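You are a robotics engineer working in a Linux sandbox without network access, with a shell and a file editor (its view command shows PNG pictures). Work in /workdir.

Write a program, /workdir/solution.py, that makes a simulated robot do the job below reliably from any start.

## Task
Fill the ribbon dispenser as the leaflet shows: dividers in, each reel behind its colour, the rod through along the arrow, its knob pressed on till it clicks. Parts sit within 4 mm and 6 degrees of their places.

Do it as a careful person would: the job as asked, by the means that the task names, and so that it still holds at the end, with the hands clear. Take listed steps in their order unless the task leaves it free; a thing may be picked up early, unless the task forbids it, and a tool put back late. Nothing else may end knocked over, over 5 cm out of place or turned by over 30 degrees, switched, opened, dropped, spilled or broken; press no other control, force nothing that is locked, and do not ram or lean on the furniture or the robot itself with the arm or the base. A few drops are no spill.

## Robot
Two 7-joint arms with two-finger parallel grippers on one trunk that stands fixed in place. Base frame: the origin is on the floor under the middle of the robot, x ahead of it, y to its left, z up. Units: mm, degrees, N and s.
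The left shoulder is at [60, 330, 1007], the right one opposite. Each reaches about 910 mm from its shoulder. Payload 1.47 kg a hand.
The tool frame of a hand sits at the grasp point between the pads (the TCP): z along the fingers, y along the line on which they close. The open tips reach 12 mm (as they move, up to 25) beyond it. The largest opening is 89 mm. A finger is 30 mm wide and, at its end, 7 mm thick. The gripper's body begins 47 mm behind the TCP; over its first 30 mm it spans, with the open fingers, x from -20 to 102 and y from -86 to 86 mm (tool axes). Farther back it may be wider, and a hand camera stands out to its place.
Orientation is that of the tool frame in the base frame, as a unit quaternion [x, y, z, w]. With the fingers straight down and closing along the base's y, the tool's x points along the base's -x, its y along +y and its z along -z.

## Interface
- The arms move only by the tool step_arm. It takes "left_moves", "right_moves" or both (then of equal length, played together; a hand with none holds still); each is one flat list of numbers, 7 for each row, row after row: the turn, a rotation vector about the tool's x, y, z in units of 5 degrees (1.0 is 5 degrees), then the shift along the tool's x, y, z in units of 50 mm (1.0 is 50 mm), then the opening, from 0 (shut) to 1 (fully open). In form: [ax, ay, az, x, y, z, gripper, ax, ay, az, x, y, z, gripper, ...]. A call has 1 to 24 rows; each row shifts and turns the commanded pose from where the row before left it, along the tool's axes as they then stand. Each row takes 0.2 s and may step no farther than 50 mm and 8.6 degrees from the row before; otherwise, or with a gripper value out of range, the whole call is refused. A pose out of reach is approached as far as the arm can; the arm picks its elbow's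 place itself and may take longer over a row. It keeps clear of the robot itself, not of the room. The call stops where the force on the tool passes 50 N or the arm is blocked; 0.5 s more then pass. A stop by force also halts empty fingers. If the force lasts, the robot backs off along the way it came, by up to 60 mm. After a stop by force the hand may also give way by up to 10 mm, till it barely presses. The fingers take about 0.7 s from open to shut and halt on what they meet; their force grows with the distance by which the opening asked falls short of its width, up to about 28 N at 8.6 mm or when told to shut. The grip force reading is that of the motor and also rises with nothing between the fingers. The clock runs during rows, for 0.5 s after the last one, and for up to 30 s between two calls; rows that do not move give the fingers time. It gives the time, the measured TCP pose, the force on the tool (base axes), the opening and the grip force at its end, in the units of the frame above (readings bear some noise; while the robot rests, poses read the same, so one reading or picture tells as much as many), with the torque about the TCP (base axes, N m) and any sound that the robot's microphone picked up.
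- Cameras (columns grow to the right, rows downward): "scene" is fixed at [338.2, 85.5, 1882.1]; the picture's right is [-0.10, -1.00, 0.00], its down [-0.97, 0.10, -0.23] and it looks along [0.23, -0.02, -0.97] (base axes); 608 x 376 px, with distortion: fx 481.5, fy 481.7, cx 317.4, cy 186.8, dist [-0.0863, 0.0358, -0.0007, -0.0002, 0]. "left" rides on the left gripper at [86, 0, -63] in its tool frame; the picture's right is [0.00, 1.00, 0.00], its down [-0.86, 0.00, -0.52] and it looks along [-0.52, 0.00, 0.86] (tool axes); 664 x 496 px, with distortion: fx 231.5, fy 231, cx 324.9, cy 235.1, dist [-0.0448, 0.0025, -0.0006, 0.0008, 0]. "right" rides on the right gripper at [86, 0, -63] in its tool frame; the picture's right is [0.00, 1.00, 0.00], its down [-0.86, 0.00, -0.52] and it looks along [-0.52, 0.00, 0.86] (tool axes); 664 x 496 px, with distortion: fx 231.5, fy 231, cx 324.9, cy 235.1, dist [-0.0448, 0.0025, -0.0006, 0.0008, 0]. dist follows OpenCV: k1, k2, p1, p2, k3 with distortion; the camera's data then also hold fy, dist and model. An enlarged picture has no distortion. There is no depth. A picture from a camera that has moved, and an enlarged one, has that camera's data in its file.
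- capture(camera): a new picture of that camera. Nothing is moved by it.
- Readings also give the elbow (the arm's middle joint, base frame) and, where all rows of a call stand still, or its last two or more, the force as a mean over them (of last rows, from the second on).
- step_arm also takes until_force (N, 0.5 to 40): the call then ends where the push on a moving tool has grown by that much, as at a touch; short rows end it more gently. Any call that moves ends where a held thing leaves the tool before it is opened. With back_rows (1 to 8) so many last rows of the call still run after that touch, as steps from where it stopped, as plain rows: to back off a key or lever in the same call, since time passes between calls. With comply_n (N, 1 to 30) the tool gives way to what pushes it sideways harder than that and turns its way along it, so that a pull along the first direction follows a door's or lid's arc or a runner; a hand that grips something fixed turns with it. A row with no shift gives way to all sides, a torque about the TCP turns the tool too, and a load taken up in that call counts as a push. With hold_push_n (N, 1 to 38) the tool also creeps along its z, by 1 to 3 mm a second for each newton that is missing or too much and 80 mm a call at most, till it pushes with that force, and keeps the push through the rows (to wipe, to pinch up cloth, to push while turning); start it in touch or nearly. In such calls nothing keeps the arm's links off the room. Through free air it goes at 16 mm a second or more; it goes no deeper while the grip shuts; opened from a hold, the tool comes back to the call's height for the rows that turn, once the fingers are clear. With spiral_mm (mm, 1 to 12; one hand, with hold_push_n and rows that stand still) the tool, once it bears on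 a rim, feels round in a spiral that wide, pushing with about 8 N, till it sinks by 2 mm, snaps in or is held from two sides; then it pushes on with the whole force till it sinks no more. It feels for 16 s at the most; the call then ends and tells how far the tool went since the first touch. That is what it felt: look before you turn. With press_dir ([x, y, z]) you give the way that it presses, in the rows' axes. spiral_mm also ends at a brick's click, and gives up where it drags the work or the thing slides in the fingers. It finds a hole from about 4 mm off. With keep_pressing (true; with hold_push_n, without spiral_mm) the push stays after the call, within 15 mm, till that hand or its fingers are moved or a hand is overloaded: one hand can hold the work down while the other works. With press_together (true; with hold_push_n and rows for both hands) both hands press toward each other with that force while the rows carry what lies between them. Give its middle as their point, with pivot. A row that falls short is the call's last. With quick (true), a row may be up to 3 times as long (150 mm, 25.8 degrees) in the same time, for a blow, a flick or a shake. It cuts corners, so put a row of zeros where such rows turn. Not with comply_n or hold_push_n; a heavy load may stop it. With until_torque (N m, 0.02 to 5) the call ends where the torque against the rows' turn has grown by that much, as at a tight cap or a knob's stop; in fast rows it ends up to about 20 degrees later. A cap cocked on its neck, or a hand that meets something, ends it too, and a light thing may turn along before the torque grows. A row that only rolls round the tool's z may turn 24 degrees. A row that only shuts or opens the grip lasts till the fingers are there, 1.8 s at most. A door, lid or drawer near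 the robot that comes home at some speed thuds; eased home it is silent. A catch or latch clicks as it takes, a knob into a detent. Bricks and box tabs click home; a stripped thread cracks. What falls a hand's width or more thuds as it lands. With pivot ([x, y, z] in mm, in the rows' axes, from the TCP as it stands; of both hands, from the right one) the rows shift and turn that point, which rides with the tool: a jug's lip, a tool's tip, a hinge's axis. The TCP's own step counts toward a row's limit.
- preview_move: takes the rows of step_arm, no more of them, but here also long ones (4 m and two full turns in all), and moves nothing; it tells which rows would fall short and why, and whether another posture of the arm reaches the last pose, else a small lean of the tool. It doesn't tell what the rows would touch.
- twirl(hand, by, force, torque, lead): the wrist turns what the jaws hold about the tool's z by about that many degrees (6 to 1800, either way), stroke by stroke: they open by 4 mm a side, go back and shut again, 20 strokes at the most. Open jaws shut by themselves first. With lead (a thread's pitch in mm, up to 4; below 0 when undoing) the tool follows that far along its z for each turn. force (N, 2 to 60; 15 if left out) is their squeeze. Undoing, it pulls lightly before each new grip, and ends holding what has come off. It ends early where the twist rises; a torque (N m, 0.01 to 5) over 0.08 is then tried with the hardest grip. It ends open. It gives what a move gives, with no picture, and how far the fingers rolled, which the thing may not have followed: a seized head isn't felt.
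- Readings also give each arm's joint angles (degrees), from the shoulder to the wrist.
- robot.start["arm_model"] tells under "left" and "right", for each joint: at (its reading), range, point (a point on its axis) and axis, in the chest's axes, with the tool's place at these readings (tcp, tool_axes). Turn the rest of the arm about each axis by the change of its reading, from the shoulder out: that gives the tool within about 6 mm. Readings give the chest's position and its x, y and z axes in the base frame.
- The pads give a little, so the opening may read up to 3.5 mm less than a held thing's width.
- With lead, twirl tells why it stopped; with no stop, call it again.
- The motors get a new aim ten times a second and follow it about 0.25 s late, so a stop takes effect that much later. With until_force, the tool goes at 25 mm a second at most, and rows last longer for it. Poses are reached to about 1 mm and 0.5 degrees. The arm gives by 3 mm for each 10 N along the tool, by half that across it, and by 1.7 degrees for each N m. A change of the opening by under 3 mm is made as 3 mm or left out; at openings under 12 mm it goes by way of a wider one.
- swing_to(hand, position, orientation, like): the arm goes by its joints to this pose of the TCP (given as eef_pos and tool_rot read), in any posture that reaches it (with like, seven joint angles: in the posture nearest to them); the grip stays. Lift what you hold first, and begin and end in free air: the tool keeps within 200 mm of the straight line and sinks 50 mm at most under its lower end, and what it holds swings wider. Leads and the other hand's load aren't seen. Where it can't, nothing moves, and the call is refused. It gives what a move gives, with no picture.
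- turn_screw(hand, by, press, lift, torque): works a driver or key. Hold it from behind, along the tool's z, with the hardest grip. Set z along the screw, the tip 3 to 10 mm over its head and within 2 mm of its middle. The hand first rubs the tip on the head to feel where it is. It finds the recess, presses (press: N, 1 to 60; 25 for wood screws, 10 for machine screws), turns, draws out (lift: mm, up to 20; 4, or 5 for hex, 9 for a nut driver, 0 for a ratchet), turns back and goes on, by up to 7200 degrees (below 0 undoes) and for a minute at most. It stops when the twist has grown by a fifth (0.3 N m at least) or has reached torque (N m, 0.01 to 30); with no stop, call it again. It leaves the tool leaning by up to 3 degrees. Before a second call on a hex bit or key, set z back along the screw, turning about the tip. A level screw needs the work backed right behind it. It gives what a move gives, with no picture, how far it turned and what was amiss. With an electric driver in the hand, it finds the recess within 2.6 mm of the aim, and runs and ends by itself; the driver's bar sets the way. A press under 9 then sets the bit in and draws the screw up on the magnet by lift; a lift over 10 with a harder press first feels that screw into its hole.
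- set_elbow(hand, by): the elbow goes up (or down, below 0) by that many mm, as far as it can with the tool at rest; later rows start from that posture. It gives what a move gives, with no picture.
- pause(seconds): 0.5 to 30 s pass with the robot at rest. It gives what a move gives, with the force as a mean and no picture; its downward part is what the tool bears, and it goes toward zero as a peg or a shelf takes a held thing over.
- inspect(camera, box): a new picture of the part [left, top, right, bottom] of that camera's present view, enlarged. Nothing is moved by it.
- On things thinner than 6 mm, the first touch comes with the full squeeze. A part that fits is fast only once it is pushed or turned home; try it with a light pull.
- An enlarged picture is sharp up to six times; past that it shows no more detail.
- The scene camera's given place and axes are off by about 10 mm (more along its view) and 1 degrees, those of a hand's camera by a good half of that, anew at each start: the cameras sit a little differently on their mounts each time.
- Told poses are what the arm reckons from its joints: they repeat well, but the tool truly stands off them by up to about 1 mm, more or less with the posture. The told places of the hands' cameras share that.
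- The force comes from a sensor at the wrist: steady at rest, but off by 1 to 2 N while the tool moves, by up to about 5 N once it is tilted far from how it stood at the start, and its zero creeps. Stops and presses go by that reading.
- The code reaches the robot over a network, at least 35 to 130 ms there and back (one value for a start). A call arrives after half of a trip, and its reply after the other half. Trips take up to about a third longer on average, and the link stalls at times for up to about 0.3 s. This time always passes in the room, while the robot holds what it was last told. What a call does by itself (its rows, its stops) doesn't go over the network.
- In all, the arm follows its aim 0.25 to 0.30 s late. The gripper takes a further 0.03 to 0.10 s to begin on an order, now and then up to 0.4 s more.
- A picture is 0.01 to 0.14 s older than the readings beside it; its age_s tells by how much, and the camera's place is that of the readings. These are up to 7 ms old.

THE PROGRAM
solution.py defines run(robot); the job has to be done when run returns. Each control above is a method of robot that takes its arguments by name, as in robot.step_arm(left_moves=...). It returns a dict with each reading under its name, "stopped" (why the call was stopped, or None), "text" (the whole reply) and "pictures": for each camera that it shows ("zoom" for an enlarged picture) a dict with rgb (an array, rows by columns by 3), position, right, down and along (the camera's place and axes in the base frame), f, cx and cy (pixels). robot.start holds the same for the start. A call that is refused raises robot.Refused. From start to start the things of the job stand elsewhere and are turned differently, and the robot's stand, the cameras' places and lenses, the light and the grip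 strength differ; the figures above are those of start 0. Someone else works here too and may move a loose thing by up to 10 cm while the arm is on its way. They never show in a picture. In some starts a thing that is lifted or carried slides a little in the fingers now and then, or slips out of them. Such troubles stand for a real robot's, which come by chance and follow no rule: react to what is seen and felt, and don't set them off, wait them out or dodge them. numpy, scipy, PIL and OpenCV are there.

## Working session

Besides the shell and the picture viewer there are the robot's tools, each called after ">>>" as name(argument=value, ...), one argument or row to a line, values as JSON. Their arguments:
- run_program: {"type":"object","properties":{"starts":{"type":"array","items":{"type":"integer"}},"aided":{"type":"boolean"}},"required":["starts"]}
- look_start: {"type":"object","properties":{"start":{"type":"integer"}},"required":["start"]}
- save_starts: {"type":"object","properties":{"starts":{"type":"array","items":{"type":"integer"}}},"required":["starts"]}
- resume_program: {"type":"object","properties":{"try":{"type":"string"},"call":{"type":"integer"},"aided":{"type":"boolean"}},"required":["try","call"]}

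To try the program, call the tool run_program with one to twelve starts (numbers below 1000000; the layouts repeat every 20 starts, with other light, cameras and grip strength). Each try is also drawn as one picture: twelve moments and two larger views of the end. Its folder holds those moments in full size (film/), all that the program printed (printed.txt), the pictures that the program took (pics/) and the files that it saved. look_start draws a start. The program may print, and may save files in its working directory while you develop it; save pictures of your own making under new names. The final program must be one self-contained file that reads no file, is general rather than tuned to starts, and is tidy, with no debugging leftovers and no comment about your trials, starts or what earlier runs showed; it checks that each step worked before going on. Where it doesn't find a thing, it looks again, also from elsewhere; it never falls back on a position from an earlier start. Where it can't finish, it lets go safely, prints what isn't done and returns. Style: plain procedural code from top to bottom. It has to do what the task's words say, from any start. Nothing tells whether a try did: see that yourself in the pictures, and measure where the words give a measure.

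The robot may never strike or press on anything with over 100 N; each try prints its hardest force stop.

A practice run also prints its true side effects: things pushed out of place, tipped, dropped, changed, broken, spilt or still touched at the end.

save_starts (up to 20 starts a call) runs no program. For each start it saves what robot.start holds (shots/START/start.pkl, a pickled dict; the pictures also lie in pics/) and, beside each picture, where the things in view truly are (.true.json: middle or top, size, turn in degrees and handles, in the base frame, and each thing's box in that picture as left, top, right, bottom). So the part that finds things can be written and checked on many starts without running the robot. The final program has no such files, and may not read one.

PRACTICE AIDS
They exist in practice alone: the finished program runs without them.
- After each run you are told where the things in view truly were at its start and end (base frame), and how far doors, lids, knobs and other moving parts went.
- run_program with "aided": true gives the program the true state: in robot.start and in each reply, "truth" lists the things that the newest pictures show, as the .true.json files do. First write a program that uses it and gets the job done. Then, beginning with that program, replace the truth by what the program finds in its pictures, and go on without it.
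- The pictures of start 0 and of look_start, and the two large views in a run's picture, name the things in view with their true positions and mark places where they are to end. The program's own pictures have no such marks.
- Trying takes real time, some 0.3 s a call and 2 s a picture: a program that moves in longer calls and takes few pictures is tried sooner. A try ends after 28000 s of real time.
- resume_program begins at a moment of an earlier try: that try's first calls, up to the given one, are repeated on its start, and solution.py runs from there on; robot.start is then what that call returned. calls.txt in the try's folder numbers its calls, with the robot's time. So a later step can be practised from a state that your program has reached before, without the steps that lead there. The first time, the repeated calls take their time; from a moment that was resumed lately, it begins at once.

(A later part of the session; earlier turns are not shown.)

>>> run_program(
  starts=[230,231,232,233,234,235,236,237,238,239],
)

```text
start 230: the program ran to its end; ended at 961 s after 549 calls; force stops 0; side effects: none; picture: runs/038_start230/film.png
truly, at the start (base frame, mm): dispenser frame middle [467.0, 32.0, 768.0], turned 102.0 degrees; ribbon divider middle [585.0, 430.0, 768.0], turned -91.0 degrees; ribbon divider middle [584.0, 382.0, 768.0], turned -91.0 degrees; ribbon divider middle [583.0, 334.0, 768.0], turned -91.0 degrees; ribbon divider middle [582.0, 286.0, 768.0], turned -91.0 degrees; ribbon divider middle [582.0, 238.0, 768.0], turned -91.0 degrees; blue satin reel middle [589.0, -254.0, 771.0], turned 180.0 degrees; yellow satin reel middle [479.0, -329.0, 771.0], turned 180.0 degrees; red satin reel middle [479.0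, -179.0, 771.0], turned 180.0 degrees; green satin reel middle [589.0, -179.0, 771.0], turned 180.0 degrees; purple satin reel middle [589.0, -329.0, 771.0], turned 180.0 degrees; orange satin reel middle [479.0, -254.0, 771.0], turned 180.0 degrees; ribbon rod middle [490.0, 335.0, 763.0], turned -1.0 degrees; rod end knob middle [430.0, 296.0, 762.0], turned -83.0 degrees; white reel tray middle [549.0, -254.0, 746.0], turned -90.0 degrees; pink parts tray middle [531.0, 335.0, 752.0], turned -91.0 degrees
truly, at the end (base frame, mm): dispenser frame middle [543.0, 48.0, 768.0], turned -90.0 degrees; ribbon divider middle [543.0, 48.0, 773.0], turned -90.0 degrees; ribbon divider middle [543.0, 86.0, 773.0], turned -90.0 degrees; ribbon divider middle [544.0, 124.0, 773.0], turned -90.0 degrees; ribbon divider middle [542.0, -28.0, 773.0], turned -90.0 degrees; ribbon divider middle [543.0, 10.0, 773.0], turned -90.0 degrees; blue satin reel middle [542.0, 144.0, 776.0], turned 180.0 degrees; yellow satin reel middle [543.0, 104.0, 776.0], turned 180.0 degrees; red satin reel middle [543.0, 66.0, 776.0], turned 180.0 degrees; green satin reel middle [542.0, 28.0, 776.0], turned 0.0 degrees; purple satin reel middle [542.0, -10.0, 776.0], turned 0.0 degrees; orange satin reel middle [542.0, -48.0, 776.0], turned 0.0 degrees; ribbon rod middle [542.0, 51.0, 775.0], turned 0.0 degrees; rod end knob middle [542.0, -82.0, 775.0], turned 179.0 degrees; pink parts tray middle [531.0, 334.0, 752.0], turned -91.0 degrees; white reel tray middle [549.0, -254.0, 746.0], turned -90.0 degrees
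The dispenser is filled.

start 231: the program ran to its end; ended at 952 s after 558 calls; force stops 0; side effects: none; picture: runs/038_start231/film.png
truly, at the start (base frame, mm): dispenser frame middle [509.0, -53.0, 768.0], turned 50.0 degrees; ribbon divider middle [637.0, 326.0, 768.0], turned -90.0 degrees; ribbon divider middle [637.0, 278.0, 768.0], turned -90.0 degrees; ribbon divider middle [637.0, 230.0, 768.0], turned -90.0 degrees; ribbon divider middle [637.0, 182.0, 768.0], turned -90.0 degrees; ribbon divider middle [637.0, 134.0, 768.0], turned -90.0 degrees; blue satin reel middle [634.0, -337.0, 771.0], turned 180.0 degrees; yellow satin reel middle [524.0, -412.0, 771.0], turned 180.0 degrees; red satin reel middle [525.0, -262.0, 771.0], turned 180.0 degrees; green satin reel middle [635.0, -262.0, 771.0], turned 180.0 degrees; purple satin reel middle [634.0, -412.0, 771.0], turned 180.0 degrees; orange satin reel middle [524.0, -337.0, 771.0], turned 180.0 degrees; ribbon rod middle [544.0, 230.0, 763.0], turned 0.0 degrees; rod end knob middle [485.0, 190.0, 762.0], turned -82.0 degrees; pink parts tray middle [585.0, 230.0, 752.0], turned -90.0 degrees; white reel tray middle [594.0, -337.0, 746.0], turned -90.0 degrees
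truly, at the end (base frame, mm): dispenser frame middle [592.0, -44.0, 768.0], turned -90.0 degrees; ribbon divider middle [592.0, -6.0, 773.0], turned -90.0 degrees; ribbon divider middle [592.0, 32.0, 773.0], turned -89.0 degrees; ribbon divider middle [592.0, -45.0, 773.0], turned -90.0 degrees; ribbon divider middle [593.0, -120.0, 773.0], turned -90.0 degrees; ribbon divider middle [592.0, -83.0, 773.0], turned -90.0 degrees; blue satin reel middle [593.0, 50.0, 776.0], turned 180.0 degrees; yellow satin reel middle [592.0, 12.0, 776.0], turned -180.0 degrees; red satin reel middle [593.0, -26.0, 776.0], turned -180.0 degrees; green satin reel middle [592.0, -63.0, 776.0], turned 0.0 degrees; purple satin reel middle [593.0, -102.0, 776.0], turned 0.0 degrees; orange satin reel middle [593.0, -140.0, 776.0], turned 0.0 degrees; ribbon rod middle [591.0, -42.0, 775.0], turned 0.0 degrees; rod end knob middle [592.0, -175.0, 775.0], turned 1.0 degrees; white reel tray middle [595.0, -337.0, 746.0], turned -90.0 degrees; pink parts tray middle [584.0, 230.0, 752.0], turned -90.0 degrees
The dispenser is filled.

start 232: the program ran to its end; ended at 924 s after 554 calls; force stops 0; side effects: none; picture: runs/038_start232/film.png
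truly, at the start (base frame, mm): dispenser frame middle [490.0, -114.0, 768.0], turned 65.0 degrees; ribbon divider middle [535.0, 279.0, 768.0], turned -90.0 degrees; ribbon divider middle [535.0, 231.0, 768.0], turned -90.0 degrees; ribbon divider middle [535.0, 183.0, 768.0], turned -90.0 degrees; ribbon divider middle [536.0, 135.0, 768.0], turned -90.0 degrees; ribbon divider middle [536.0, 87.0, 768.0], turned -90.0 degrees; blue satin reel middle [520.0, -410.0, 771.0], turned -180.0 degrees; yellow satin reel middle [410.0, -485.0, 771.0], turned -180.0 degrees; red satin reel middle [410.0, -335.0, 771.0], turned -180.0 degrees; green satin reel middle [520.0, -335.0, 771.0], turned -180.0 degrees; purple satin reel middle [520.0, -485.0, 771.0], turned -180.0 degrees; orange satin reel middle [410.0, -410.0, 771.0], turned -180.0 degrees; ribbon rod middle [443.0, 182.0, 763.0], turned 0.0 degrees; rod end knob middle [384.0, 142.0, 762.0], turned -81.0 degrees; white reel tray middle [480.0, -410.0, 746.0], turned -90.0 degrees; pink parts tray middle [483.0, 182.0, 752.0], turned -90.0 degrees
truly, at the end (base frame, mm): dispenser frame middle [493.0, -113.0, 768.0], turned -90.0 degrees; ribbon divider middle [493.0, -75.0, 773.0], turned -90.0 degrees; ribbon divider middle [492.0, -112.0, 773.0], turned -90.0 degrees; ribbon divider middle [493.0, -37.0, 773.0], turned -90.0 degrees; ribbon divider middle [492.0, -188.0, 773.0], turned -90.0 degrees; ribbon divider middle [492.0, -150.0, 773.0], turned -90.0 degrees; blue satin reel middle [492.0, -19.0, 776.0], turned 0.0 degrees; yellow satin reel middle [492.0, -57.0, 776.0], turned -1.0 degrees; red satin reel middle [494.0, -95.0, 776.0], turned 0.0 degrees; green satin reel middle [493.0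, -133.0, 776.0], turned 0.0 degrees; purple satin reel middle [492.0, -171.0, 776.0], turned 0.0 degrees; orange satin reel middle [492.0, -208.0, 776.0], turned 0.0 degrees; ribbon rod middle [492.0, -110.0, 775.0], turned 0.0 degrees; rod end knob middle [491.0, -243.0, 775.0], turned 0.0 degrees; white reel tray middle [481.0, -410.0, 746.0], turned -90.0 degrees; pink parts tray middle [483.0, 182.0, 752.0], turned -90.0 degrees
The dispenser is filled.

start 233: the program ran to its end; ended at 936 s after 546 calls; force stops 0; side effects: none; picture: runs/038_start233/film.png
truly, at the start (base frame, mm): dispenser frame middle [513.0, -79.0, 768.0], turned -40.0 degrees; ribbon divider middle [637.0, 326.0, 768.0], turned -90.0 degrees; ribbon divider middle [637.0, 278.0, 768.0], turned -90.0 degrees; ribbon divider middle [637.0, 230.0, 768.0], turned -90.0 degrees; ribbon divider middle [637.0, 182.0, 768.0], turned -90.0 degrees; ribbon divider middle [637.0, 134.0, 768.0], turned -90.0 degrees; blue satin reel middle [616.0, -354.0, 771.0], turned 176.0 degrees; yellow satin reel middle [501.0, -421.0, 771.0], turned 176.0 degrees; red satin reel middle [511.0, -272.0, 771.0], turned 176.0 degrees; green satin reel middle [621.0, -279.0, 771.0], turned 176.0 degrees; purple satin reel middle [611.0, -429.0, 771.0], turned 176.0 degrees; orange satin reel middle [506.0, -347.0, 771.0], turned 176.0 degrees; ribbon rod middle [544.0, 230.0, 763.0], turned 0.0 degrees; rod end knob middle [485.0, 190.0, 762.0], turned -82.0 degrees; white reel tray middle [576.0, -351.0, 746.0], turned -94.0 degrees
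truly, at the end (base frame, mm): dispenser frame middle [593.0, -50.0, 768.0], turned -91.0 degrees; ribbon divider middle [593.0, -11.0, 773.0], turned -91.0 degrees; ribbon divider middle [594.0, 27.0, 773.0], turned -90.0 degrees; ribbon divider middle [592.0, -49.0, 773.0], turned -91.0 degrees; ribbon divider middle [591.0, -125.0, 773.0], turned -90.0 degrees; ribbon divider middle [592.0, -87.0, 773.0], turned -90.0 degrees; blue satin reel middle [594.0, 47.0, 776.0], turned -1.0 degrees; yellow satin reel middle [594.0, 7.0, 776.0], turned 179.0 degrees; red satin reel middle [593.0, -31.0, 776.0], turned 179.0 degrees; green satin reel middle [593.0, -68.0, 776.0], turned 0.0 degrees; purple satin reel middle [592.0, -107.0, 776.0], turned 0.0 degrees; orange satin reel middle [591.0, -145.0, 776.0], turned 0.0 degrees; ribbon rod middle [592.0, -47.0, 775.0], turned -1.0 degrees; rod end knob middle [591.0, -180.0, 775.0], turned 179.0 degrees; white reel tray middle [576.0, -351.0, 746.0], turned -94.0 degrees; pink parts tray middle [585.0, 231.0, 752.0], turned -90.0 degrees
The dispenser is filled.

start 234: the program ran to its end; ended at 980 s after 598 calls; force stops 0; side effects: none; picture: runs/038_start234/film.png
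truly, at the start (base frame, mm): dispenser frame middle [638.0, -15.0, 768.0], turned -175.0 degrees; ribbon divider middle [737.0, 426.0, 768.0], turned -90.0 degrees; ribbon divider middle [737.0, 378.0, 768.0], turned -90.0 degrees; ribbon divider middle [737.0, 330.0, 768.0], turned -90.0 degrees; ribbon divider middle [737.0, 282.0, 768.0], turned -90.0 degrees; ribbon divider middle [737.0, 234.0, 768.0], turned -90.0 degrees; blue satin reel middle [716.0, -243.0, 771.0], turned -175.0 degrees; yellow satin reel middle [612.0, -327.0, 771.0], turned -175.0 degrees; red satin reel middle [600.0, -177.0, 771.0], turned -175.0 degrees; green satin reel middle [709.0, -168.0, 771.0], turned -175.0 degrees; purple satin reel middle [722.0, -318.0, 771.0], turned -175.0 degrees; orange satin reel middle [606.0, -252.0, 771.0], turned -175.0 degrees; ribbon rod middle [644.0, 330.0, 763.0], turned 0.0 degrees; rod end knob middle [585.0, 290.0, 762.0], turned -82.0 degrees; white reel tray middle [676.0, -246.0, 746.0], turned -85.0 degrees; pink parts tray middle [685.0, 330.0, 752.0], turned -90.0 degrees
truly, at the end (base frame, mm): dispenser frame middle [589.0, 42.0, 768.0], turned -90.0 degrees; ribbon divider middle [588.0, 118.0, 773.0], turned -89.0 degrees; ribbon divider middle [588.0, 80.0, 773.0], turned -90.0 degrees; ribbon divider middle [588.0, 42.0, 773.0], turned -90.0 degrees; ribbon divider middle [588.0, -35.0, 773.0], turned -90.0 degrees; ribbon divider middle [588.0, 4.0, 773.0], turned -90.0 degrees; blue satin reel middle [589.0, 137.0, 776.0], turned -180.0 degrees; yellow satin reel middle [588.0, 98.0, 776.0], turned 0.0 degrees; red satin reel middle [589.0, 60.0, 776.0], turned 0.0 degrees; green satin reel middle [587.0, 22.0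, 776.0], turned 0.0 degrees; purple satin reel middle [588.0, -15.0, 776.0], turned 0.0 degrees; orange satin reel middle [588.0, -54.0, 776.0], turned 0.0 degrees; ribbon rod middle [588.0, 44.0, 775.0], turned 0.0 degrees; rod end knob middle [588.0, -89.0, 775.0], turned 1.0 degrees; pink parts tray middle [684.0, 330.0, 752.0], turned -90.0 degrees; white reel tray middle [676.0, -246.0, 746.0], turned -85.0 degrees
Trouble: the divider 2 slipped out.
The dispenser is filled.

start 235: the program ran to its end; ended at 968 s after 589 calls; force stops 0; side effects: none; picture: runs/038_start235/film.png
truly, at the start (base frame, mm): dispenser frame middle [582.0, -122.0, 768.0], turned -160.0 degrees; ribbon divider middle [687.0, 276.0, 768.0], turned -90.0 degrees; ribbon divider middle [687.0, 228.0, 768.0], turned -90.0 degrees; ribbon divider middle [687.0, 180.0, 768.0], turned -90.0 degrees; ribbon divider middle [687.0, 132.0, 768.0], turned -90.0 degrees; ribbon divider middle [687.0, 84.0, 768.0], turned -90.0 degrees; blue satin reel middle [671.0, -393.0, 771.0], turned 178.0 degrees; yellow satin reel middle [558.0, -463.0, 771.0], turned 178.0 degrees; red satin reel middle [564.0, -314.0, 771.0], turned 178.0 degrees; green satin reel middle [674.0, -318.0, 771.0], turned 178.0 degrees; purple satin reel middle [668.0, -468.0, 771.0], turned 178.0 degrees; orange satin reel middle [561.0, -388.0, 771.0], turned 178.0 degrees; ribbon rod middle [594.0, 180.0, 763.0], turned 0.0 degrees; rod end knob middle [535.0, 140.0, 762.0], turned -82.0 degrees; pink parts tray middle [635.0, 180.0, 752.0], turned -90.0 degrees; white reel tray middle [631.0, -391.0, 746.0], turned -92.0 degrees
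truly, at the end (base frame, mm): dispenser frame middle [538.0, -96.0, 768.0], turned -90.0 degrees; ribbon divider middle [538.0, -58.0, 773.0], turned -90.0 degrees; ribbon divider middle [538.0, -20.0, 773.0], turned -90.0 degrees; ribbon divider middle [537.0, -171.0, 773.0], turned -90.0 degrees; ribbon divider middle [537.0, -133.0, 773.0], turned -90.0 degrees; ribbon divider middle [538.0, -95.0, 773.0], turned -90.0 degrees; blue satin reel middle [539.0, 0.0, 776.0], turned 0.0 degrees; yellow satin reel middle [538.0, -40.0, 776.0], turned 0.0 degrees; red satin reel middle [538.0, -78.0, 776.0], turned 0.0 degrees; green satin reel middle [538.0, -115.0, 776.0], turned -1.0 degrees; purple satin reel middle [537.0, -154.0, 776.0], turned -1.0 degrees; orange satin reel middle [536.0, -191.0, 776.0], turned 0.0 degrees; ribbon rod middle [537.0, -93.0, 775.0], turned 0.0 degrees; rod end knob middle [537.0, -226.0, 775.0], turned 0.0 degrees; white reel tray middle [631.0, -391.0, 746.0], turned -92.0 degrees; pink parts tray middle [635.0, 180.0, 752.0], turned -90.0 degrees
The dispenser is filled.

start 236: the program ran to its end; ended at 1062 s after 605 calls; force stops 0; side effects: none; picture: runs/038_start236/film.png
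truly, at the start (base frame, mm): dispenser frame middle [691.0, -50.0, 768.0], turned 150.0 degrees; ribbon divider middle [737.0, 326.0, 768.0], turned -90.0 degrees; ribbon divider middle [737.0, 278.0, 768.0], turned -90.0 degrees; ribbon divider middle [737.0, 230.0, 768.0], turned -90.0 degrees; ribbon divider middle [737.0, 182.0, 768.0], turned -90.0 degrees; ribbon divider middle [737.0, 134.0, 768.0], turned -90.0 degrees; blue satin reel middle [706.0, -353.0, 771.0], turned -180.0 degrees; yellow satin reel middle [597.0, -429.0, 771.0], turned -180.0 degrees; red satin reel middle [596.0, -279.0, 771.0], turned -180.0 degrees; green satin reel middle [706.0, -278.0, 771.0], turned -180.0 degrees; purple satin reel middle [707.0, -428.0, 771.0], turned -180.0 degrees; orange satin reel middle [596.0, -354.0, 771.0], turned -180.0 degrees; ribbon rod middle [644.0, 230.0, 763.0], turned 0.0 degrees; rod end knob middle [585.0, 190.0, 762.0], turned -82.0 degrees
truly, at the end (base frame, mm): dispenser frame middle [588.0, -55.0, 768.0], turned -89.0 degrees; ribbon divider middle [588.0, -17.0, 773.0], turned -89.0 degrees; ribbon divider middle [586.0, 21.0, 773.0], turned -89.0 degrees; ribbon divider middle [587.0, -55.0, 773.0], turned -89.0 degrees; ribbon divider middle [588.0, -131.0, 773.0], turned -89.0 degrees; ribbon divider middle [588.0, -93.0, 773.0], turned -89.0 degrees; blue satin reel middle [589.0, 40.0, 776.0], turned 0.0 degrees; yellow satin reel middle [587.0, 1.0, 776.0], turned 0.0 degrees; red satin reel middle [587.0, -37.0, 776.0], turned -179.0 degrees; green satin reel middle [588.0, -75.0, 776.0], turned 1.0 degrees; purple satin reel middle [588.0, -113.0, 776.0], turned 1.0 degrees; orange satin reel middle [588.0, -151.0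, 776.0], turned 1.0 degrees; ribbon rod middle [587.0, -52.0, 775.0], turned 1.0 degrees; rod end knob middle [589.0, -185.0, 775.0], turned 1.0 degrees; white reel tray middle [666.0, -354.0, 746.0], turned -90.0 degrees; pink parts tray middle [685.0, 230.0, 752.0], turned -90.0 degrees
The dispenser is filled.

start 237: the program ran to its end; ended at 1064 s after 649 calls; force stops 0; side effects: none; picture: runs/038_start237/film.png
truly, at the start (base frame, mm): dispenser frame middle [640.0, -93.0, 768.0], turned 14.0 degrees; ribbon divider middle [687.0, 276.0, 768.0], turned -90.0 degrees; ribbon divider middle [687.0, 228.0, 768.0], turned -90.0 degrees; ribbon divider middle [687.0, 180.0, 768.0], turned -90.0 degrees; ribbon divider middle [687.0, 132.0, 768.0], turned -90.0 degrees; ribbon divider middle [687.0, 84.0, 768.0], turned -90.0 degrees; blue satin reel middle [679.0, -396.0, 771.0], turned 177.0 degrees; yellow satin reel middle [565.0, -466.0, 771.0], turned 177.0 degrees; red satin reel middle [573.0, -316.0, 771.0], turned 177.0 degrees; green satin reel middle [683.0, -321.0, 771.0], turned 177.0 degrees; purple satin reel middle [675.0, -471.0, 771.0], turned 177.0 degrees; orange satin reel middle [569.0, -391.0, 771.0], turned 177.0 degrees; ribbon rod middle [594.0, 180.0, 763.0], turned 0.0 degrees; rod end knob middle [535.0, 140.0, 762.0], turned -82.0 degrees; pink parts tray middle [635.0, 180.0, 752.0], turned -90.0 degrees; white reel tray middle [639.0, -394.0, 746.0], turned -93.0 degrees
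truly, at the end (base frame, mm): dispenser frame middle [539.0, -102.0, 768.0], turned -90.0 degrees; ribbon divider middle [539.0, -102.0, 773.0], turned -90.0 degrees; ribbon divider middle [539.0, -26.0, 773.0], turned -90.0 degrees; ribbon divider middle [539.0, -64.0, 773.0], turned -90.0 degrees; ribbon divider middle [540.0, -178.0, 773.0], turned -90.0 degrees; ribbon divider middle [539.0, -140.0, 773.0], turned -90.0 degrees; blue satin reel middle [538.0, -8.0, 776.0], turned 0.0 degrees; yellow satin reel middle [539.0, -47.0, 776.0], turned 0.0 degrees; red satin reel middle [539.0, -84.0, 776.0], turned 0.0 degrees; green satin reel middle [540.0, -122.0, 776.0], turned 0.0 degrees; purple satin reel middle [540.0, -160.0, 776.0], turned 0.0 degrees; orange satin reel middle [540.0, -198.0, 776.0], turned 0.0 degrees; ribbon rod middle [539.0, -99.0, 775.0], turned 0.0 degrees; rod end knob middle [539.0, -232.0, 775.0], turned -3.0 degrees; white reel tray middle [640.0, -394.0, 746.0], turned -93.0 degrees; pink parts tray middle [635.0, 180.0, 752.0], turned -90.0 degrees
Trouble: the fingers did not shut on the knob.
The dispenser is filled.

start 238: the program ran to its end; ended at 937 s after 555 calls; force stops 0; side effects: none; picture: runs/038_start238/film.png
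truly, at the start (base frame, mm): dispenser frame middle [464.0, 58.0, 768.0], turned 29.0 degrees; ribbon divider middle [537.0, 476.0, 768.0], turned -90.0 degrees; ribbon divider middle [537.0, 428.0, 768.0], turned -90.0 degrees; ribbon divider middle [537.0, 380.0, 768.0], turned -90.0 degrees; ribbon divider middle [537.0, 332.0, 768.0], turned -90.0 degrees; ribbon divider middle [537.0, 284.0, 768.0], turned -90.0 degrees; blue satin reel middle [523.0, -199.0, 771.0], turned -179.0 degrees; yellow satin reel middle [414.0, -275.0, 771.0], turned -179.0 degrees; red satin reel middle [412.0, -125.0, 771.0], turned -179.0 degrees; green satin reel middle [522.0, -124.0, 771.0], turned -179.0 degrees; purple satin reel middle [524.0, -274.0, 771.0], turned -179.0 degrees; orange satin reel middle [413.0, -200.0, 771.0], turned -179.0 degrees; ribbon rod middle [444.0, 380.0, 763.0], turned 0.0 degrees; rod end knob middle [385.0, 340.0, 762.0], turned -82.0 degrees; white reel tray middle [483.0, -199.0, 746.0], turned -89.0 degrees; pink parts tray middle [485.0, 380.0, 752.0], turned -90.0 degrees
truly, at the end (base frame, mm): dispenser frame middle [495.0, 94.0, 768.0], turned -90.0 degrees; ribbon divider middle [495.0, 132.0, 773.0], turned -91.0 degrees; ribbon divider middle [495.0, 170.0, 773.0], turned -90.0 degrees; ribbon divider middle [495.0, 94.0, 773.0], turned -91.0 degrees; ribbon divider middle [495.0, 18.0, 773.0], turned -91.0 degrees; ribbon divider middle [495.0, 56.0, 773.0], turned -90.0 degrees; blue satin reel middle [495.0, 188.0, 776.0], turned -1.0 degrees; yellow satin reel middle [495.0, 151.0, 776.0], turned -1.0 degrees; red satin reel middle [495.0, 113.0, 776.0], turned 0.0 degrees; green satin reel middle [495.0, 75.0,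 776.0], turned -1.0 degrees; purple satin reel middle [495.0, 37.0, 776.0], turned -1.0 degrees; orange satin reel middle [495.0, -1.0, 776.0], turned -1.0 degrees; ribbon rod middle [495.0, 97.0, 775.0], turned 0.0 degrees; rod end knob middle [494.0, -36.0, 775.0], turned 180.0 degrees; pink parts tray middle [485.0, 382.0, 752.0], turned -90.0 degrees; yellow t-shirt middle [650.0, -480.0, 780.0], its own corners (two of the hem, then the upper outer ends) [[637.0, -510.0, 751.0], [646.0, -452.0, 747.0], [621.0, -394.0, 746.0], [704.0, -530.0, 746.0]], the middle of its top edge [654.0, -437.0, 791.0], 17% lying open
The dispenser is filled.

start 239: the program ran to its end; ended at 1004 s after 552 calls; force stops 0; side effects: none; picture: runs/038_start239/film.png
truly, at the start (base frame, mm): dispenser frame middle [518.0, 16.0, 768.0], turned 34.0 degrees; ribbon divider middle [587.0, 426.0, 768.0], turned -90.0 degrees; ribbon divider middle [587.0, 378.0, 768.0], turned -90.0 degrees; ribbon divider middle [587.0, 330.0, 768.0], turned -90.0 degrees; ribbon divider middle [587.0, 282.0, 768.0], turned -90.0 degrees; ribbon divider middle [587.0, 234.0, 768.0], turned -90.0 degrees; blue satin reel middle [570.0, -260.0, 771.0], turned -180.0 degrees; yellow satin reel middle [460.0, -335.0, 771.0], turned -180.0 degrees; red satin reel middle [460.0, -185.0, 771.0], turned -180.0 degrees; green satin reel middle [570.0, -185.0, 771.0], turned -180.0 degrees; purple satin reel middle [570.0, -335.0, 771.0], turned -180.0 degrees; orange satin reel middle [460.0, -260.0, 771.0], turned -180.0 degrees; ribbon rod middle [494.0, 330.0, 763.0], turned 0.0 degrees; rod end knob middle [435.0, 290.0, 762.0], turned -82.0 degrees; pink parts tray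 middle [535.0, 330.0, 752.0], turned -90.0 degrees; white reel tray middle [530.0, -260.0, 746.0], turned -90.0 degrees
truly, at the end (base frame, mm): dispenser frame middle [540.0, 47.0, 768.0], turned -89.0 degrees; ribbon divider middle [540.0, 86.0, 773.0], turned -89.0 degrees; ribbon divider middle [539.0, 123.0, 773.0], turned -89.0 degrees; ribbon divider middle [540.0, 47.0, 773.0], turned -89.0 degrees; ribbon divider middle [541.0, -29.0, 773.0], turned -89.0 degrees; ribbon divider middle [541.0, 10.0, 773.0], turned -89.0 degrees; blue satin reel middle [540.0, 143.0, 776.0], turned -179.0 degrees; yellow satin reel middle [540.0, 105.0, 776.0], turned -179.0 degrees; red satin reel middle [541.0, 67.0, 776.0], turned -179.0 degrees; green satin reel middle [540.0, 28.0, 776.0], turned -179.0 degrees; purple satin reel middle [542.0, -10.0, 776.0], turned -179.0 degrees; orange satin reel middle [542.0, -48.0, 776.0], turned 1.0 degrees; ribbon rod middle [540.0, 50.0, 775.0], turned 1.0 degrees; rod end knob middle [542.0, -83.0, 775.0], turned 1.0 degrees; pink parts tray middle [535.0, 330.0, 752.0], turned -90.0 degrees; white reel tray middle [530.0, -260.0, 746.0], turned -90.0 degrees
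The dispenser is filled.
```

>>> run_program(
  starts=[220,221,222,223,224,225,226,227,228,229],
)

```text
start 220: the program ran to its end; ended at 1128 s after 651 calls; force stops 0; side effects: none; picture: runs/039_start220/film.png
truly, at the start (base frame, mm): dispenser frame middle [581.0, -10.0, 768.0], turned 153.0 degrees; ribbon divider middle [687.0, 426.0, 768.0], turned -90.0 degrees; ribbon divider middle [687.0, 378.0, 768.0], turned -90.0 degrees; ribbon divider middle [687.0, 330.0, 768.0], turned -90.0 degrees; ribbon divider middle [687.0, 282.0, 768.0], turned -90.0 degrees; ribbon divider middle [687.0, 234.0, 768.0], turned -90.0 degrees; blue satin reel middle [670.0, -260.0, 771.0], turned -180.0 degrees; yellow satin reel middle [560.0, -335.0, 771.0], turned -180.0 degrees; red satin reel middle [560.0, -185.0, 771.0], turned -180.0 degrees; green satin reel middle [670.0, -185.0, 771.0], turned -180.0 degrees; purple satin reel middle [670.0, -335.0, 771.0], turned -180.0 degrees; orange satin reel middle [560.0, -260.0, 771.0], turned -180.0 degrees; ribbon rod middle [594.0, 330.0, 763.0], turned 0.0 degrees; rod end knob middle [535.0, 290.0, 762.0], turned -82.0 degrees; white reel tray middle [630.0, -260.0, 746.0], turned -90.0 degrees
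truly, at the end (base frame, mm): dispenser frame middle [538.0, 47.0, 768.0], turned -90.0 degrees; ribbon divider middle [538.0, 85.0, 773.0], turned -90.0 degrees; ribbon divider middle [538.0, 123.0, 773.0], turned -90.0 degrees; ribbon divider middle [538.0, 47.0, 773.0], turned -90.0 degrees; ribbon divider middle [538.0, -29.0, 773.0], turned -90.0 degrees; ribbon divider middle [538.0, 9.0, 773.0], turned -90.0 degrees; blue satin reel middle [537.0, 140.0, 776.0], turned 0.0 degrees; yellow satin reel middle [538.0, 104.0, 776.0], turned 0.0 degrees; red satin reel middle [538.0, 64.0, 776.0], turned 0.0 degrees; green satin reel middle [539.0, 27.0, 776.0], turned 0.0 degrees; purple satin reel middle [538.0, -11.0, 776.0], turned 0.0 degrees; orange satin reel middle [538.0, -49.0, 776.0], turned 0.0 degrees; ribbon rod middle [537.0, 50.0, 775.0], turned 0.0 degrees; rod end knob middle [537.0, -83.0, 775.0], turned 0.0 degrees; pink parts tray middle [635.0, 330.0, 752.0], turned -90.0 degrees; white reel tray middle [631.0, -260.0, 746.0], turned -90.0 degrees
Trouble: the fingers did not shut on the knob.
The dispenser is filled.

start 221: the program ran to its end; ended at 973 s after 572 calls; force stops 0; side effects: none; picture: runs/039_start221/film.png
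truly, at the start (base frame, mm): dispenser frame middle [464.0, 3.0, 768.0], turned -168.0 degrees; ribbon divider middle [537.0, 326.0, 768.0], turned -90.0 degrees; ribbon divider middle [537.0, 278.0, 768.0], turned -90.0 degrees; ribbon divider middle [537.0, 230.0, 768.0], turned -90.0 degrees; ribbon divider middle [537.0, 182.0, 768.0], turned -90.0 degrees; ribbon divider middle [537.0, 134.0, 768.0], turned -90.0 degrees; blue satin reel middle [507.0, -342.0, 771.0], turned 178.0 degrees; yellow satin reel middle [394.0, -413.0, 771.0], turned 178.0 degrees; red satin reel middle [399.0, -263.0, 771.0], turned 178.0 degrees; green satin reel middle [509.0, -267.0, 771.0], turned 178.0 degrees; purple satin reel middle [504.0, -417.0, 771.0], turned 178.0 degrees; orange satin reel middle [397.0, -338.0, 771.0], turned 178.0 degrees; ribbon rod middle [444.0, 230.0, 763.0], turned 0.0 degrees; rod end knob middle [385.0, 190.0, 762.0], turned -82.0 degrees; pink parts tray middle [485.0, 230.0, 752.0], turned -90.0 degrees; white reel tray middle [467.0, -341.0, 746.0], turned -92.0 degrees
truly, at the end (base frame, mm): dispenser frame middle [494.0, -57.0, 768.0], turned -90.0 degrees; ribbon divider middle [494.0, -19.0, 773.0], turned -90.0 degrees; ribbon divider middle [494.0, 19.0, 773.0], turned -90.0 degrees; ribbon divider middle [494.0, -57.0, 773.0], turned -90.0 degrees; ribbon divider middle [494.0, -133.0, 773.0], turned -90.0 degrees; ribbon divider middle [494.0, -95.0, 773.0], turned -90.0 degrees; blue satin reel middle [495.0, 39.0, 776.0], turned 0.0 degrees; yellow satin reel middle [493.0, -1.0, 776.0], turned 0.0 degrees; red satin reel middle [495.0, -38.0, 776.0], turned 0.0 degrees; green satin reel middle [494.0, -76.0, 776.0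], turned 0.0 degrees; purple satin reel middle [494.0, -114.0, 776.0], turned 180.0 degrees; orange satin reel middle [493.0, -153.0, 776.0], turned 0.0 degrees; ribbon rod middle [494.0, -54.0, 775.0], turned 0.0 degrees; rod end knob middle [493.0, -187.0, 775.0], turned 180.0 degrees; white reel tray middle [467.0, -341.0, 746.0], turned -92.0 degrees; pink parts tray middle [485.0, 229.0, 752.0], turned -90.0 degrees
Trouble: the fingers did not shut on the knob.
The dispenser is filled.

start 222: the program ran to its end; ended at 933 s after 543 calls; force stops 0; side effects: none; picture: runs/039_start222/film.png
truly, at the start (base frame, mm): dispenser frame middle [521.0, 53.0, 768.0], turned -1.0 degrees; ribbon divider middle [587.0, 426.0, 768.0], turned -90.0 degrees; ribbon divider middle [587.0, 378.0, 768.0], turned -90.0 degrees; ribbon divider middle [587.0, 330.0, 768.0], turned -90.0 degrees; ribbon divider middle [587.0, 282.0, 768.0], turned -90.0 degrees; ribbon divider middle [587.0, 234.0, 768.0], turned -90.0 degrees; blue satin reel middle [557.0, -260.0, 771.0], turned -180.0 degrees; yellow satin reel middle [447.0, -335.0, 771.0], turned -180.0 degrees; red satin reel middle [447.0, -185.0, 771.0], turned -180.0 degrees; green satin reel middle [557.0, -185.0, 771.0], turned -180.0 degrees; purple satin reel middle [557.0, -335.0, 771.0], turned -180.0 degrees; orange satin reel middle [447.0, -260.0, 771.0], turned -180.0 degrees; ribbon rod middle [494.0, 330.0, 763.0], turned 0.0 degrees; rod end knob middle [435.0, 290.0, 762.0], turned -82.0 degrees; pink parts tray middle [535.0, 330.0, 752.0], turned -90.0 degrees; white reel tray middle [517.0, -260.0, 746.0], turned -90.0 degrees
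truly, at the end (base frame, mm): dispenser frame middle [544.0, 37.0, 768.0], turned -90.0 degrees; ribbon divider middle [544.0, 76.0, 773.0], turned -90.0 degrees; ribbon divider middle [543.0, 38.0, 773.0], turned -90.0 degrees; ribbon divider middle [544.0, 114.0, 773.0], turned -90.0 degrees; ribbon divider middle [543.0, 0.0, 773.0], turned -90.0 degrees; ribbon divider middle [544.0, -38.0, 773.0], turned -90.0 degrees; blue satin reel middle [544.0, 133.0, 776.0], turned 180.0 degrees; yellow satin reel middle [544.0, 95.0, 776.0], turned 0.0 degrees; red satin reel middle [544.0, 57.0, 776.0], turned 0.0 degrees; green satin reel middle [544.0, 19.0, 776.0], turned 0.0 degrees; purple satin reel middle [544.0, -19.0, 776.0], turned 0.0 degrees; orange satin reel middle [544.0, -58.0, 776.0], turned -1.0 degrees; ribbon rod middle [543.0, 40.0, 775.0], turned 0.0 degrees; rod end knob middle [543.0, -93.0, 775.0], turned 0.0 degrees; pink parts tray middle [535.0, 330.0, 752.0], turned -90.0 degrees; white reel tray middle [518.0, -260.0, 746.0], turned -90.0 degrees
The dispenser is filled.

start 223: the program ran to its end; ended at 1126 s after 681 calls; force stops 0; side effects: none; picture: runs/039_start223/film.png
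truly, at the start (base frame, mm): dispenser frame middle [538.0, -88.0, 768.0], turned 14.0 degrees; ribbon divider middle [637.0, 276.0, 768.0], turned -90.0 degrees; ribbon divider middle [637.0, 228.0, 768.0], turned -90.0 degrees; ribbon divider middle [637.0, 180.0, 768.0], turned -90.0 degrees; ribbon divider middle [637.0, 132.0, 768.0], turned -90.0 degrees; ribbon divider middle [637.0, 84.0, 768.0], turned -90.0 degrees; blue satin reel middle [620.0, -410.0, 771.0], turned -180.0 degrees; yellow satin reel middle [510.0, -485.0, 771.0], turned -180.0 degrees; red satin reel middle [510.0, -335.0, 771.0], turned -180.0 degrees; green satin reel middle [620.0, -335.0, 771.0], turned -180.0 degrees; purple satin reel middle [620.0, -485.0, 771.0], turned -180.0 degrees; orange satin reel middle [510.0, -410.0, 771.0], turned -180.0 degrees; ribbon rod middle [544.0, 180.0, 763.0], turned 0.0 degrees; rod end knob middle [485.0, 140.0, 762.0], turned -82.0 degrees; pink parts tray middle [585.0, 180.0, 752.0], turned -90.0 degrees; white reel tray middle [580.0, -410.0, 746.0], turned -90.0 degrees
truly, at the end (base frame, mm): dispenser frame middle [489.0, -109.0, 768.0], turned -90.0 degrees; ribbon divider middle [488.0, -33.0, 773.0], turned -90.0 degrees; ribbon divider middle [488.0, -71.0, 773.0], turned -90.0 degrees; ribbon divider middle [488.0, -109.0, 773.0], turned -90.0 degrees; ribbon divider middle [488.0, -147.0, 773.0], turned -90.0 degrees; ribbon divider middle [489.0, -185.0, 773.0], turned -89.0 degrees; blue satin reel middle [488.0, -14.0, 776.0], turned 0.0 degrees; yellow satin reel middle [489.0, -51.0, 776.0], turned 0.0 degrees; red satin reel middle [489.0, -90.0, 776.0], turned 0.0 degrees; green satin reel middle [488.0,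 -128.0, 776.0], turned 0.0 degrees; purple satin reel middle [489.0, -166.0, 776.0], turned 0.0 degrees; orange satin reel middle [488.0, -203.0, 776.0], turned 0.0 degrees; ribbon rod middle [488.0, -106.0, 775.0], turned 0.0 degrees; rod end knob middle [488.0, -239.0, 775.0], turned 1.0 degrees; white reel tray middle [581.0, -410.0, 746.0], turned -90.0 degrees; pink parts tray middle [585.0, 180.0, 752.0], turned -90.0 degrees
Trouble: the frame slipped out.
Trouble: the frame is not where it was.
The dispenser is filled.

start 224: the program ran to its end; ended at 943 s after 577 calls; force stops 0; side effects: none; picture: runs/039_start224/film.png
truly, at the start (base frame, mm): dispenser frame middle [541.0, 82.0, 768.0], turned -20.0 degrees; ribbon divider middle [636.0, 470.0, 768.0], turned -93.0 degrees; ribbon divider middle [634.0, 422.0, 768.0], turned -93.0 degrees; ribbon divider middle [631.0, 374.0, 768.0], turned -93.0 degrees; ribbon divider middle [629.0, 326.0, 768.0], turned -93.0 degrees; ribbon divider middle [626.0, 278.0, 768.0], turned -93.0 degrees; blue satin reel middle [611.0, -196.0, 771.0], turned 180.0 degrees; yellow satin reel middle [500.0, -270.0, 771.0], turned 180.0 degrees; red satin reel middle [502.0, -120.0, 771.0], turned 180.0 degrees; green satin reel middle [612.0, -121.0, 771.0], turned 180.0 degrees; purple satin reel middle [610.0, -271.0, 771.0], turned 180.0 degrees; orange satin reel middle [501.0, -195.0, 771.0], turned 180.0 degrees; ribbon rod middle [539.0, 379.0, 763.0], turned -3.0 degrees; rod end knob middle [477.0, 342.0, 762.0], turned -85.0 degrees; pink parts tray middle [579.0, 377.0, 752.0], turned -93.0 degrees; white reel tray middle [571.0, -195.0, 746.0], turned -90.0 degrees
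truly, at the end (base frame, mm): dispenser frame middle [491.0, 95.0, 768.0], turned -90.0 degrees; ribbon divider middle [491.0, 134.0, 773.0], turned -90.0 degrees; ribbon divider middle [491.0, 172.0, 773.0], turned -90.0 degrees; ribbon divider middle [491.0, 95.0, 773.0], turned -90.0 degrees; ribbon divider middle [491.0, 19.0, 773.0], turned -90.0 degrees; ribbon divider middle [491.0, 57.0, 773.0], turned -90.0 degrees; blue satin reel middle [490.0, 192.0, 776.0], turned 0.0 degrees; yellow satin reel middle [491.0, 152.0, 776.0], turned 0.0 degrees; red satin reel middle [491.0, 115.0, 776.0], turned 0.0 degrees; green satin reel middle [491.0, 76.0, 776.0], turned 0.0 degrees; purple satin reel middle [492.0, 38.0, 776.0], turned 0.0 degrees; orange satin reel middle [491.0, -1.0, 776.0], turned 0.0 degrees; ribbon rod middle [490.0, 98.0, 775.0], turned 0.0 degrees; rod end knob middle [491.0, -35.0, 775.0], turned 1.0 degrees; pink parts tray middle [579.0, 377.0, 752.0], turned -93.0 degrees; white reel tray middle [571.0, -195.0, 746.0], turned -91.0 degrees
The dispenser is filled.

start 225: the program ran to its end; ended at 82 s after 68 calls; force stops 0; side effects: none; picture: runs/039_start225/film.png
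truly, at the start (base frame, mm): dispenser frame middle [461.0, -109.0, 768.0], turned -173.0 degrees; ribbon divider middle [537.0, 276.0, 768.0], turned -90.0 degrees; ribbon divider middle [537.0, 228.0, 768.0], turned -90.0 degrees; ribbon divider middle [537.0, 180.0, 768.0], turned -90.0 degrees; ribbon divider middle [537.0, 132.0, 768.0], turned -90.0 degrees; ribbon divider middle [537.0, 84.0, 768.0], turned -90.0 degrees; blue satin reel middle [510.0, -401.0, 771.0], turned 176.0 degrees; yellow satin reel middle [395.0, -468.0, 771.0], turned 176.0 degrees; red satin reel middle [405.0, -318.0, 771.0], turned 176.0 degrees; green satin reel middle [515.0, -326.0, 771.0], turned 176.0 degrees; purple satin reel middle [505.0, -475.0, 771.0], turned 176.0 degrees; orange satin reel middle [400.0, -393.0, 771.0], turned 176.0 degrees; ribbon rod middle [444.0, 180.0, 763.0], turned 0.0 degrees; rod end knob middle [385.0, 140.0, 762.0], turned -82.0 degrees; pink parts tray middle [485.0, 180.0, 752.0], turned -90.0 degrees; white reel tray middle [470.0, -398.0, 746.0], turned -94.0 degrees
truly, at the end (base frame, mm): dispenser frame middle [461.0, -109.0, 768.0], turned -173.0 degrees; ribbon divider middle [537.0, 276.0, 768.0], turned -90.0 degrees; ribbon divider middle [537.0, 228.0, 768.0], turned -90.0 degrees; ribbon divider middle [537.0, 180.0, 768.0], turned -90.0 degrees; ribbon divider middle [537.0, 132.0, 768.0], turned -90.0 degrees; ribbon divider middle [537.0, 84.0, 768.0], turned -90.0 degrees; blue satin reel middle [510.0, -401.0, 771.0], turned 176.0 degrees; yellow satin reel middle [395.0, -468.0, 771.0], turned 176.0 degrees; red satin reel middle [405.0, -318.0, 771.0], turned 176.0 degrees; green satin reel middle [515.0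, -326.0, 771.0], turned 176.0 degrees; purple satin reel middle [505.0, -475.0, 771.0], turned 176.0 degrees; orange satin reel middle [400.0, -393.0, 771.0], turned 176.0 degrees; ribbon rod middle [444.0, 180.0, 763.0], turned 0.0 degrees; rod end knob middle [385.0, 140.0, 762.0], turned -82.0 degrees; white reel tray middle [470.0, -398.0, 746.0], turned -94.0 degrees; yellow t-shirt middle [651.0, -679.0, 780.0], its own corners (two of the hem, then the upper outer ends) [[637.0, -710.0, 751.0], [647.0, -652.0, 747.0], [621.0, -594.0, 746.0], [704.0, -730.0, 746.0]], the middle of its top edge [654.0, -637.0, 791.0], 17% lying open
Trouble: the left camera does not show its fingers and the mat clearly.
Trouble: the left camera does not show its fingers and the mat clearly.
Trouble: the left camera does not show its fingers and the mat clearly.
Trouble: the left camera does not show its fingers and the mat clearly.
Trouble: the left camera does not show its fingers and the mat clearly.
Trouble: the left camera does not show its fingers and the mat clearly.
Stopped: too many troubles. Not done: everything.

start 226: the program ran to its end; ended at 933 s after 548 calls; force stops 0; side effects: none; picture: runs/039_start226/film.png
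truly, at the start (base frame, mm): dispenser frame middle [566.0, -27.0, 768.0], turned 117.0 degrees; ribbon divider middle [637.0, 376.0, 768.0], turned -90.0 degrees; ribbon divider middle [637.0, 328.0, 768.0], turned -90.0 degrees; ribbon divider middle [637.0, 280.0, 768.0], turned -90.0 degrees; ribbon divider middle [637.0, 232.0, 768.0], turned -90.0 degrees; ribbon divider middle [637.0, 184.0, 768.0], turned -90.0 degrees; blue satin reel middle [620.0, -310.0, 771.0], turned -180.0 degrees; yellow satin reel middle [510.0, -385.0, 771.0], turned -180.0 degrees; red satin reel middle [510.0, -235.0, 771.0], turned -180.0 degrees; green satin reel middle [620.0, -235.0, 771.0], turned -180.0 degrees; purple satin reel middle [620.0, -385.0, 771.0], turned -180.0 degrees; orange satin reel middle [510.0, -310.0, 771.0], turned -180.0 degrees; ribbon rod middle [544.0, 280.0, 763.0], turned 0.0 degrees; rod end knob middle [485.0, 240.0, 762.0], turned -82.0 degrees; white reel tray middle [580.0, -310.0, 746.0], turned -90.0 degrees; pink parts tray middle [585.0, 280.0, 752.0], turned -90.0 degrees
truly, at the end (base frame, mm): dispenser frame middle [594.0, -17.0, 768.0], turned -90.0 degrees; ribbon divider middle [593.0, 59.0, 773.0], turned -89.0 degrees; ribbon divider middle [594.0, -17.0, 773.0], turned -90.0 degrees; ribbon divider middle [593.0, 21.0, 773.0], turned -89.0 degrees; ribbon divider middle [594.0, -93.0, 773.0], turned -90.0 degrees; ribbon divider middle [594.0, -56.0, 773.0], turned -90.0 degrees; blue satin reel middle [595.0, 78.0, 776.0], turned 0.0 degrees; yellow satin reel middle [593.0, 40.0, 776.0], turned 1.0 degrees; red satin reel middle [593.0, 2.0, 776.0], turned 0.0 degrees; green satin reel middle [593.0, -36.0, 776.0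], turned 0.0 degrees; purple satin reel middle [594.0, -74.0, 776.0], turned 1.0 degrees; orange satin reel middle [593.0, -112.0, 776.0], turned 1.0 degrees; ribbon rod middle [593.0, -15.0, 775.0], turned 0.0 degrees; rod end knob middle [594.0, -147.0, 775.0], turned 172.0 degrees; white reel tray middle [580.0, -310.0, 746.0], turned -90.0 degrees; pink parts tray middle [585.0, 281.0, 752.0], turned -90.0 degrees
The dispenser is filled.

start 227: the program ran to its end; ended at 1044 s after 621 calls; force stops 0; side effects: none; picture: runs/039_start227/film.png
truly, at the start (base frame, mm): dispenser frame middle [638.0, -136.0, 768.0], turned -31.0 degrees; ribbon divider middle [737.0, 276.0, 768.0], turned -90.0 degrees; ribbon divider middle [737.0, 228.0, 768.0], turned -90.0 degrees; ribbon divider middle [737.0, 180.0, 768.0], turned -90.0 degrees; ribbon divider middle [737.0, 132.0, 768.0], turned -90.0 degrees; ribbon divider middle [737.0, 84.0, 768.0], turned -90.0 degrees; blue satin reel middle [732.0, -396.0, 771.0], turned -179.0 degrees; yellow satin reel middle [624.0, -473.0, 771.0], turned -179.0 degrees; red satin reel middle [620.0, -323.0, 771.0], turned -179.0 degrees; green satin reel middle [730.0, -321.0, 771.0], turned -179.0 degrees; purple satin reel middle [734.0, -471.0, 771.0], turned -179.0 degrees; orange satin reel middle [622.0, -398.0, 771.0], turned -179.0 degrees; ribbon rod middle [644.0, 180.0, 763.0], turned 0.0 degrees; rod end knob middle [585.0, 140.0, 762.0], turned -82.0 degrees; white reel tray middle [692.0, -397.0, 746.0], turned -89.0 degrees
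truly, at the end (base frame, mm): dispenser frame middle [588.0, -90.0, 768.0], turned -90.0 degrees; ribbon divider middle [588.0, -51.0, 773.0], turned -90.0 degrees; ribbon divider middle [588.0, -13.0, 773.0], turned -90.0 degrees; ribbon divider middle [588.0, -165.0, 773.0], turned -90.0 degrees; ribbon divider middle [588.0, -129.0, 773.0], turned -90.0 degrees; ribbon divider middle [588.0, -89.0, 773.0], turned -90.0 degrees; blue satin reel middle [589.0, 5.0, 776.0], turned 180.0 degrees; yellow satin reel middle [589.0, -32.0, 776.0], turned 180.0 degrees; red satin reel middle [589.0, -71.0, 776.0], turned -180.0 degrees; green satin reel middle [588.0, -109.0, 776.0], turned -180.0 degrees; purple satin reel middle [589.0, -147.0, 776.0], turned 1.0 degrees; orange satin reel middle [589.0, -185.0, 776.0], turned 0.0 degrees; ribbon rod middle [588.0, -87.0, 775.0], turned 0.0 degrees; rod end knob middle [588.0, -220.0, 775.0], turned 0.0 degrees; white reel tray middle [693.0, -397.0, 746.0], turned -89.0 degrees; pink parts tray middle [685.0, 180.0, 752.0], turned -90.0 degrees
Trouble: the frame is not where it was.
The dispenser is filled.

start 228: the program ran to its end; ended at 1011 s after 607 calls; force stops 0; side effects: none; picture: runs/039_start228/film.png
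truly, at the start (base frame, mm): dispenser frame middle [574.0, -89.0, 768.0], turned -10.0 degrees; ribbon divider middle [687.0, 326.0, 768.0], turned -90.0 degrees; ribbon divider middle [687.0, 278.0, 768.0], turned -90.0 degrees; ribbon divider middle [687.0, 230.0, 768.0], turned -90.0 degrees; ribbon divider middle [687.0, 182.0, 768.0], turned -90.0 degrees; ribbon divider middle [687.0, 134.0, 768.0], turned -90.0 degrees; blue satin reel middle [674.0, -339.0, 771.0], turned -180.0 degrees; yellow satin reel middle [564.0, -414.0, 771.0], turned -180.0 degrees; red satin reel middle [564.0, -264.0, 771.0], turned -180.0 degrees; green satin reel middle [674.0, -264.0, 771.0], turned -180.0 degrees; purple satin reel middle [674.0, -414.0, 771.0], turned -180.0 degrees; orange satin reel middle [564.0, -339.0, 771.0], turned -180.0 degrees; ribbon rod middle [594.0, 230.0, 763.0], turned 0.0 degrees; rod end knob middle [535.0, 190.0, 762.0], turned -82.0 degrees
truly, at the end (base frame, mm): dispenser frame middle [538.0, -54.0, 768.0], turned -90.0 degrees; ribbon divider middle [537.0, -53.0, 773.0], turned -90.0 degrees; ribbon divider middle [537.0, -15.0, 773.0], turned -89.0 degrees; ribbon divider middle [537.0, 22.0, 773.0], turned -89.0 degrees; ribbon divider middle [538.0, -129.0, 773.0], turned -90.0 degrees; ribbon divider middle [537.0, -92.0, 773.0], turned -90.0 degrees; blue satin reel middle [537.0, 40.0, 776.0], turned 180.0 degrees; yellow satin reel middle [538.0, 3.0, 776.0], turned 0.0 degrees; red satin reel middle [538.0, -35.0, 776.0], turned 0.0 degrees; green satin reel middle [537.0, -73.0, 776.0], turned 1.0 degrees; purple satin reel middle [538.0, -111.0, 776.0], turned 0.0 degrees; orange satin reel middle [539.0, -149.0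, 776.0], turned 0.0 degrees; ribbon rod middle [537.0, -51.0, 775.0], turned 0.0 degrees; rod end knob middle [538.0, -184.0, 775.0], turned 1.0 degrees; white reel tray middle [635.0, -339.0, 746.0], turned -90.0 degrees; pink parts tray middle [635.0, 231.0, 752.0], turned -90.0 degrees
Trouble: the frame is not where it was.
The dispenser is filled.

start 229: the program ran to its end; ended at 610 s after 362 calls; force stops 1, the hardest at 50 N; side effects: none; picture: runs/039_start229/film.png
truly, at the start (base frame, mm): dispenser frame middle [488.0, -119.0, 768.0], turned -76.0 degrees; ribbon divider middle [539.0, 276.0, 768.0], turned -91.0 degrees; ribbon divider middle [538.0, 228.0, 768.0], turned -91.0 degrees; ribbon divider middle [537.0, 180.0, 768.0], turned -91.0 degrees; ribbon divider middle [536.0, 132.0, 768.0], turned -91.0 degrees; ribbon divider middle [535.0, 84.0, 768.0], turned -91.0 degrees; blue satin reel middle [508.0, -399.0, 771.0], turned -178.0 degrees; yellow satin reel middle [400.0, -477.0, 771.0], turned -178.0 degrees; red satin reel middle [396.0, -327.0, 771.0], turned -178.0 degrees; green satin reel middle [506.0, -324.0, 771.0], turned -178.0 degrees; purple satin reel middle [510.0, -474.0, 771.0], turned -178.0 degrees; orange satin reel middle [398.0, -402.0, 771.0], turned -178.0 degrees; ribbon rod middle [444.0, 181.0, 763.0], turned -1.0 degrees; rod end knob middle [384.0, 143.0, 762.0], turned -83.0 degrees; pink parts tray middle [485.0, 181.0, 752.0], turned -91.0 degrees; white reel tray middle [468.0, -400.0, 746.0], turned -88.0 degrees
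truly, at the end (base frame, mm): dispenser frame middle [490.0, -121.0, 768.0], turned -92.0 degrees; ribbon divider middle [539.0, 276.0, 768.0], turned -91.0 degrees; ribbon divider middle [538.0, 228.0, 768.0], turned -91.0 degrees; ribbon divider middle [537.0, 180.0, 768.0], turned -91.0 degrees; ribbon divider middle [400.0, -11.0, 742.0], turned -156.0 degrees; ribbon divider middle [535.0, 84.0, 768.0], turned -91.0 degrees; blue satin reel middle [508.0, -399.0, 771.0], turned -178.0 degrees; yellow satin reel middle [400.0, -477.0, 771.0], turned -178.0 degrees; red satin reel middle [396.0, -327.0, 771.0], turned -178.0 degrees; green satin reel middle [506.0, -324.0, 771.0], turned -178.0 degrees; purple satin reel middle [510.0, -474.0, 771.0], turned -178.0 degrees; orange satin reel middle [398.0, -402.0, 771.0], turned -178.0 degrees; ribbon rod middle [444.0, 181.0, 763.0], turned -1.0 degrees; rod end knob middle [384.0, 143.0, 762.0], turned -86.0 degrees; white reel tray middle [468.0, -400.0, 746.0], turned -88.0 degrees; pink parts tray middle [485.0, 181.0, 752.0], turned -91.0 degrees
Trouble: the divider 1 slipped out.
Trouble: the fingers did not shut on the divider 1.
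Trouble: the fingers did not shut on the divider 1.
Trouble: the fingers did not shut on the divider 1.
Trouble: the divider 1 slipped out.
Trouble: the divider 1 slipped out.
Trouble: the divider 1 slipped out.
Trouble: the fingers met something beside the divider 1.
Stopped: the divider 1 does not go into its place. Not done: divider 1, divider 2, divider 3, divider 4, divider 5, blue reel, yellow reel, red reel, green reel, purple reel, orange reel, rod, knob.
```

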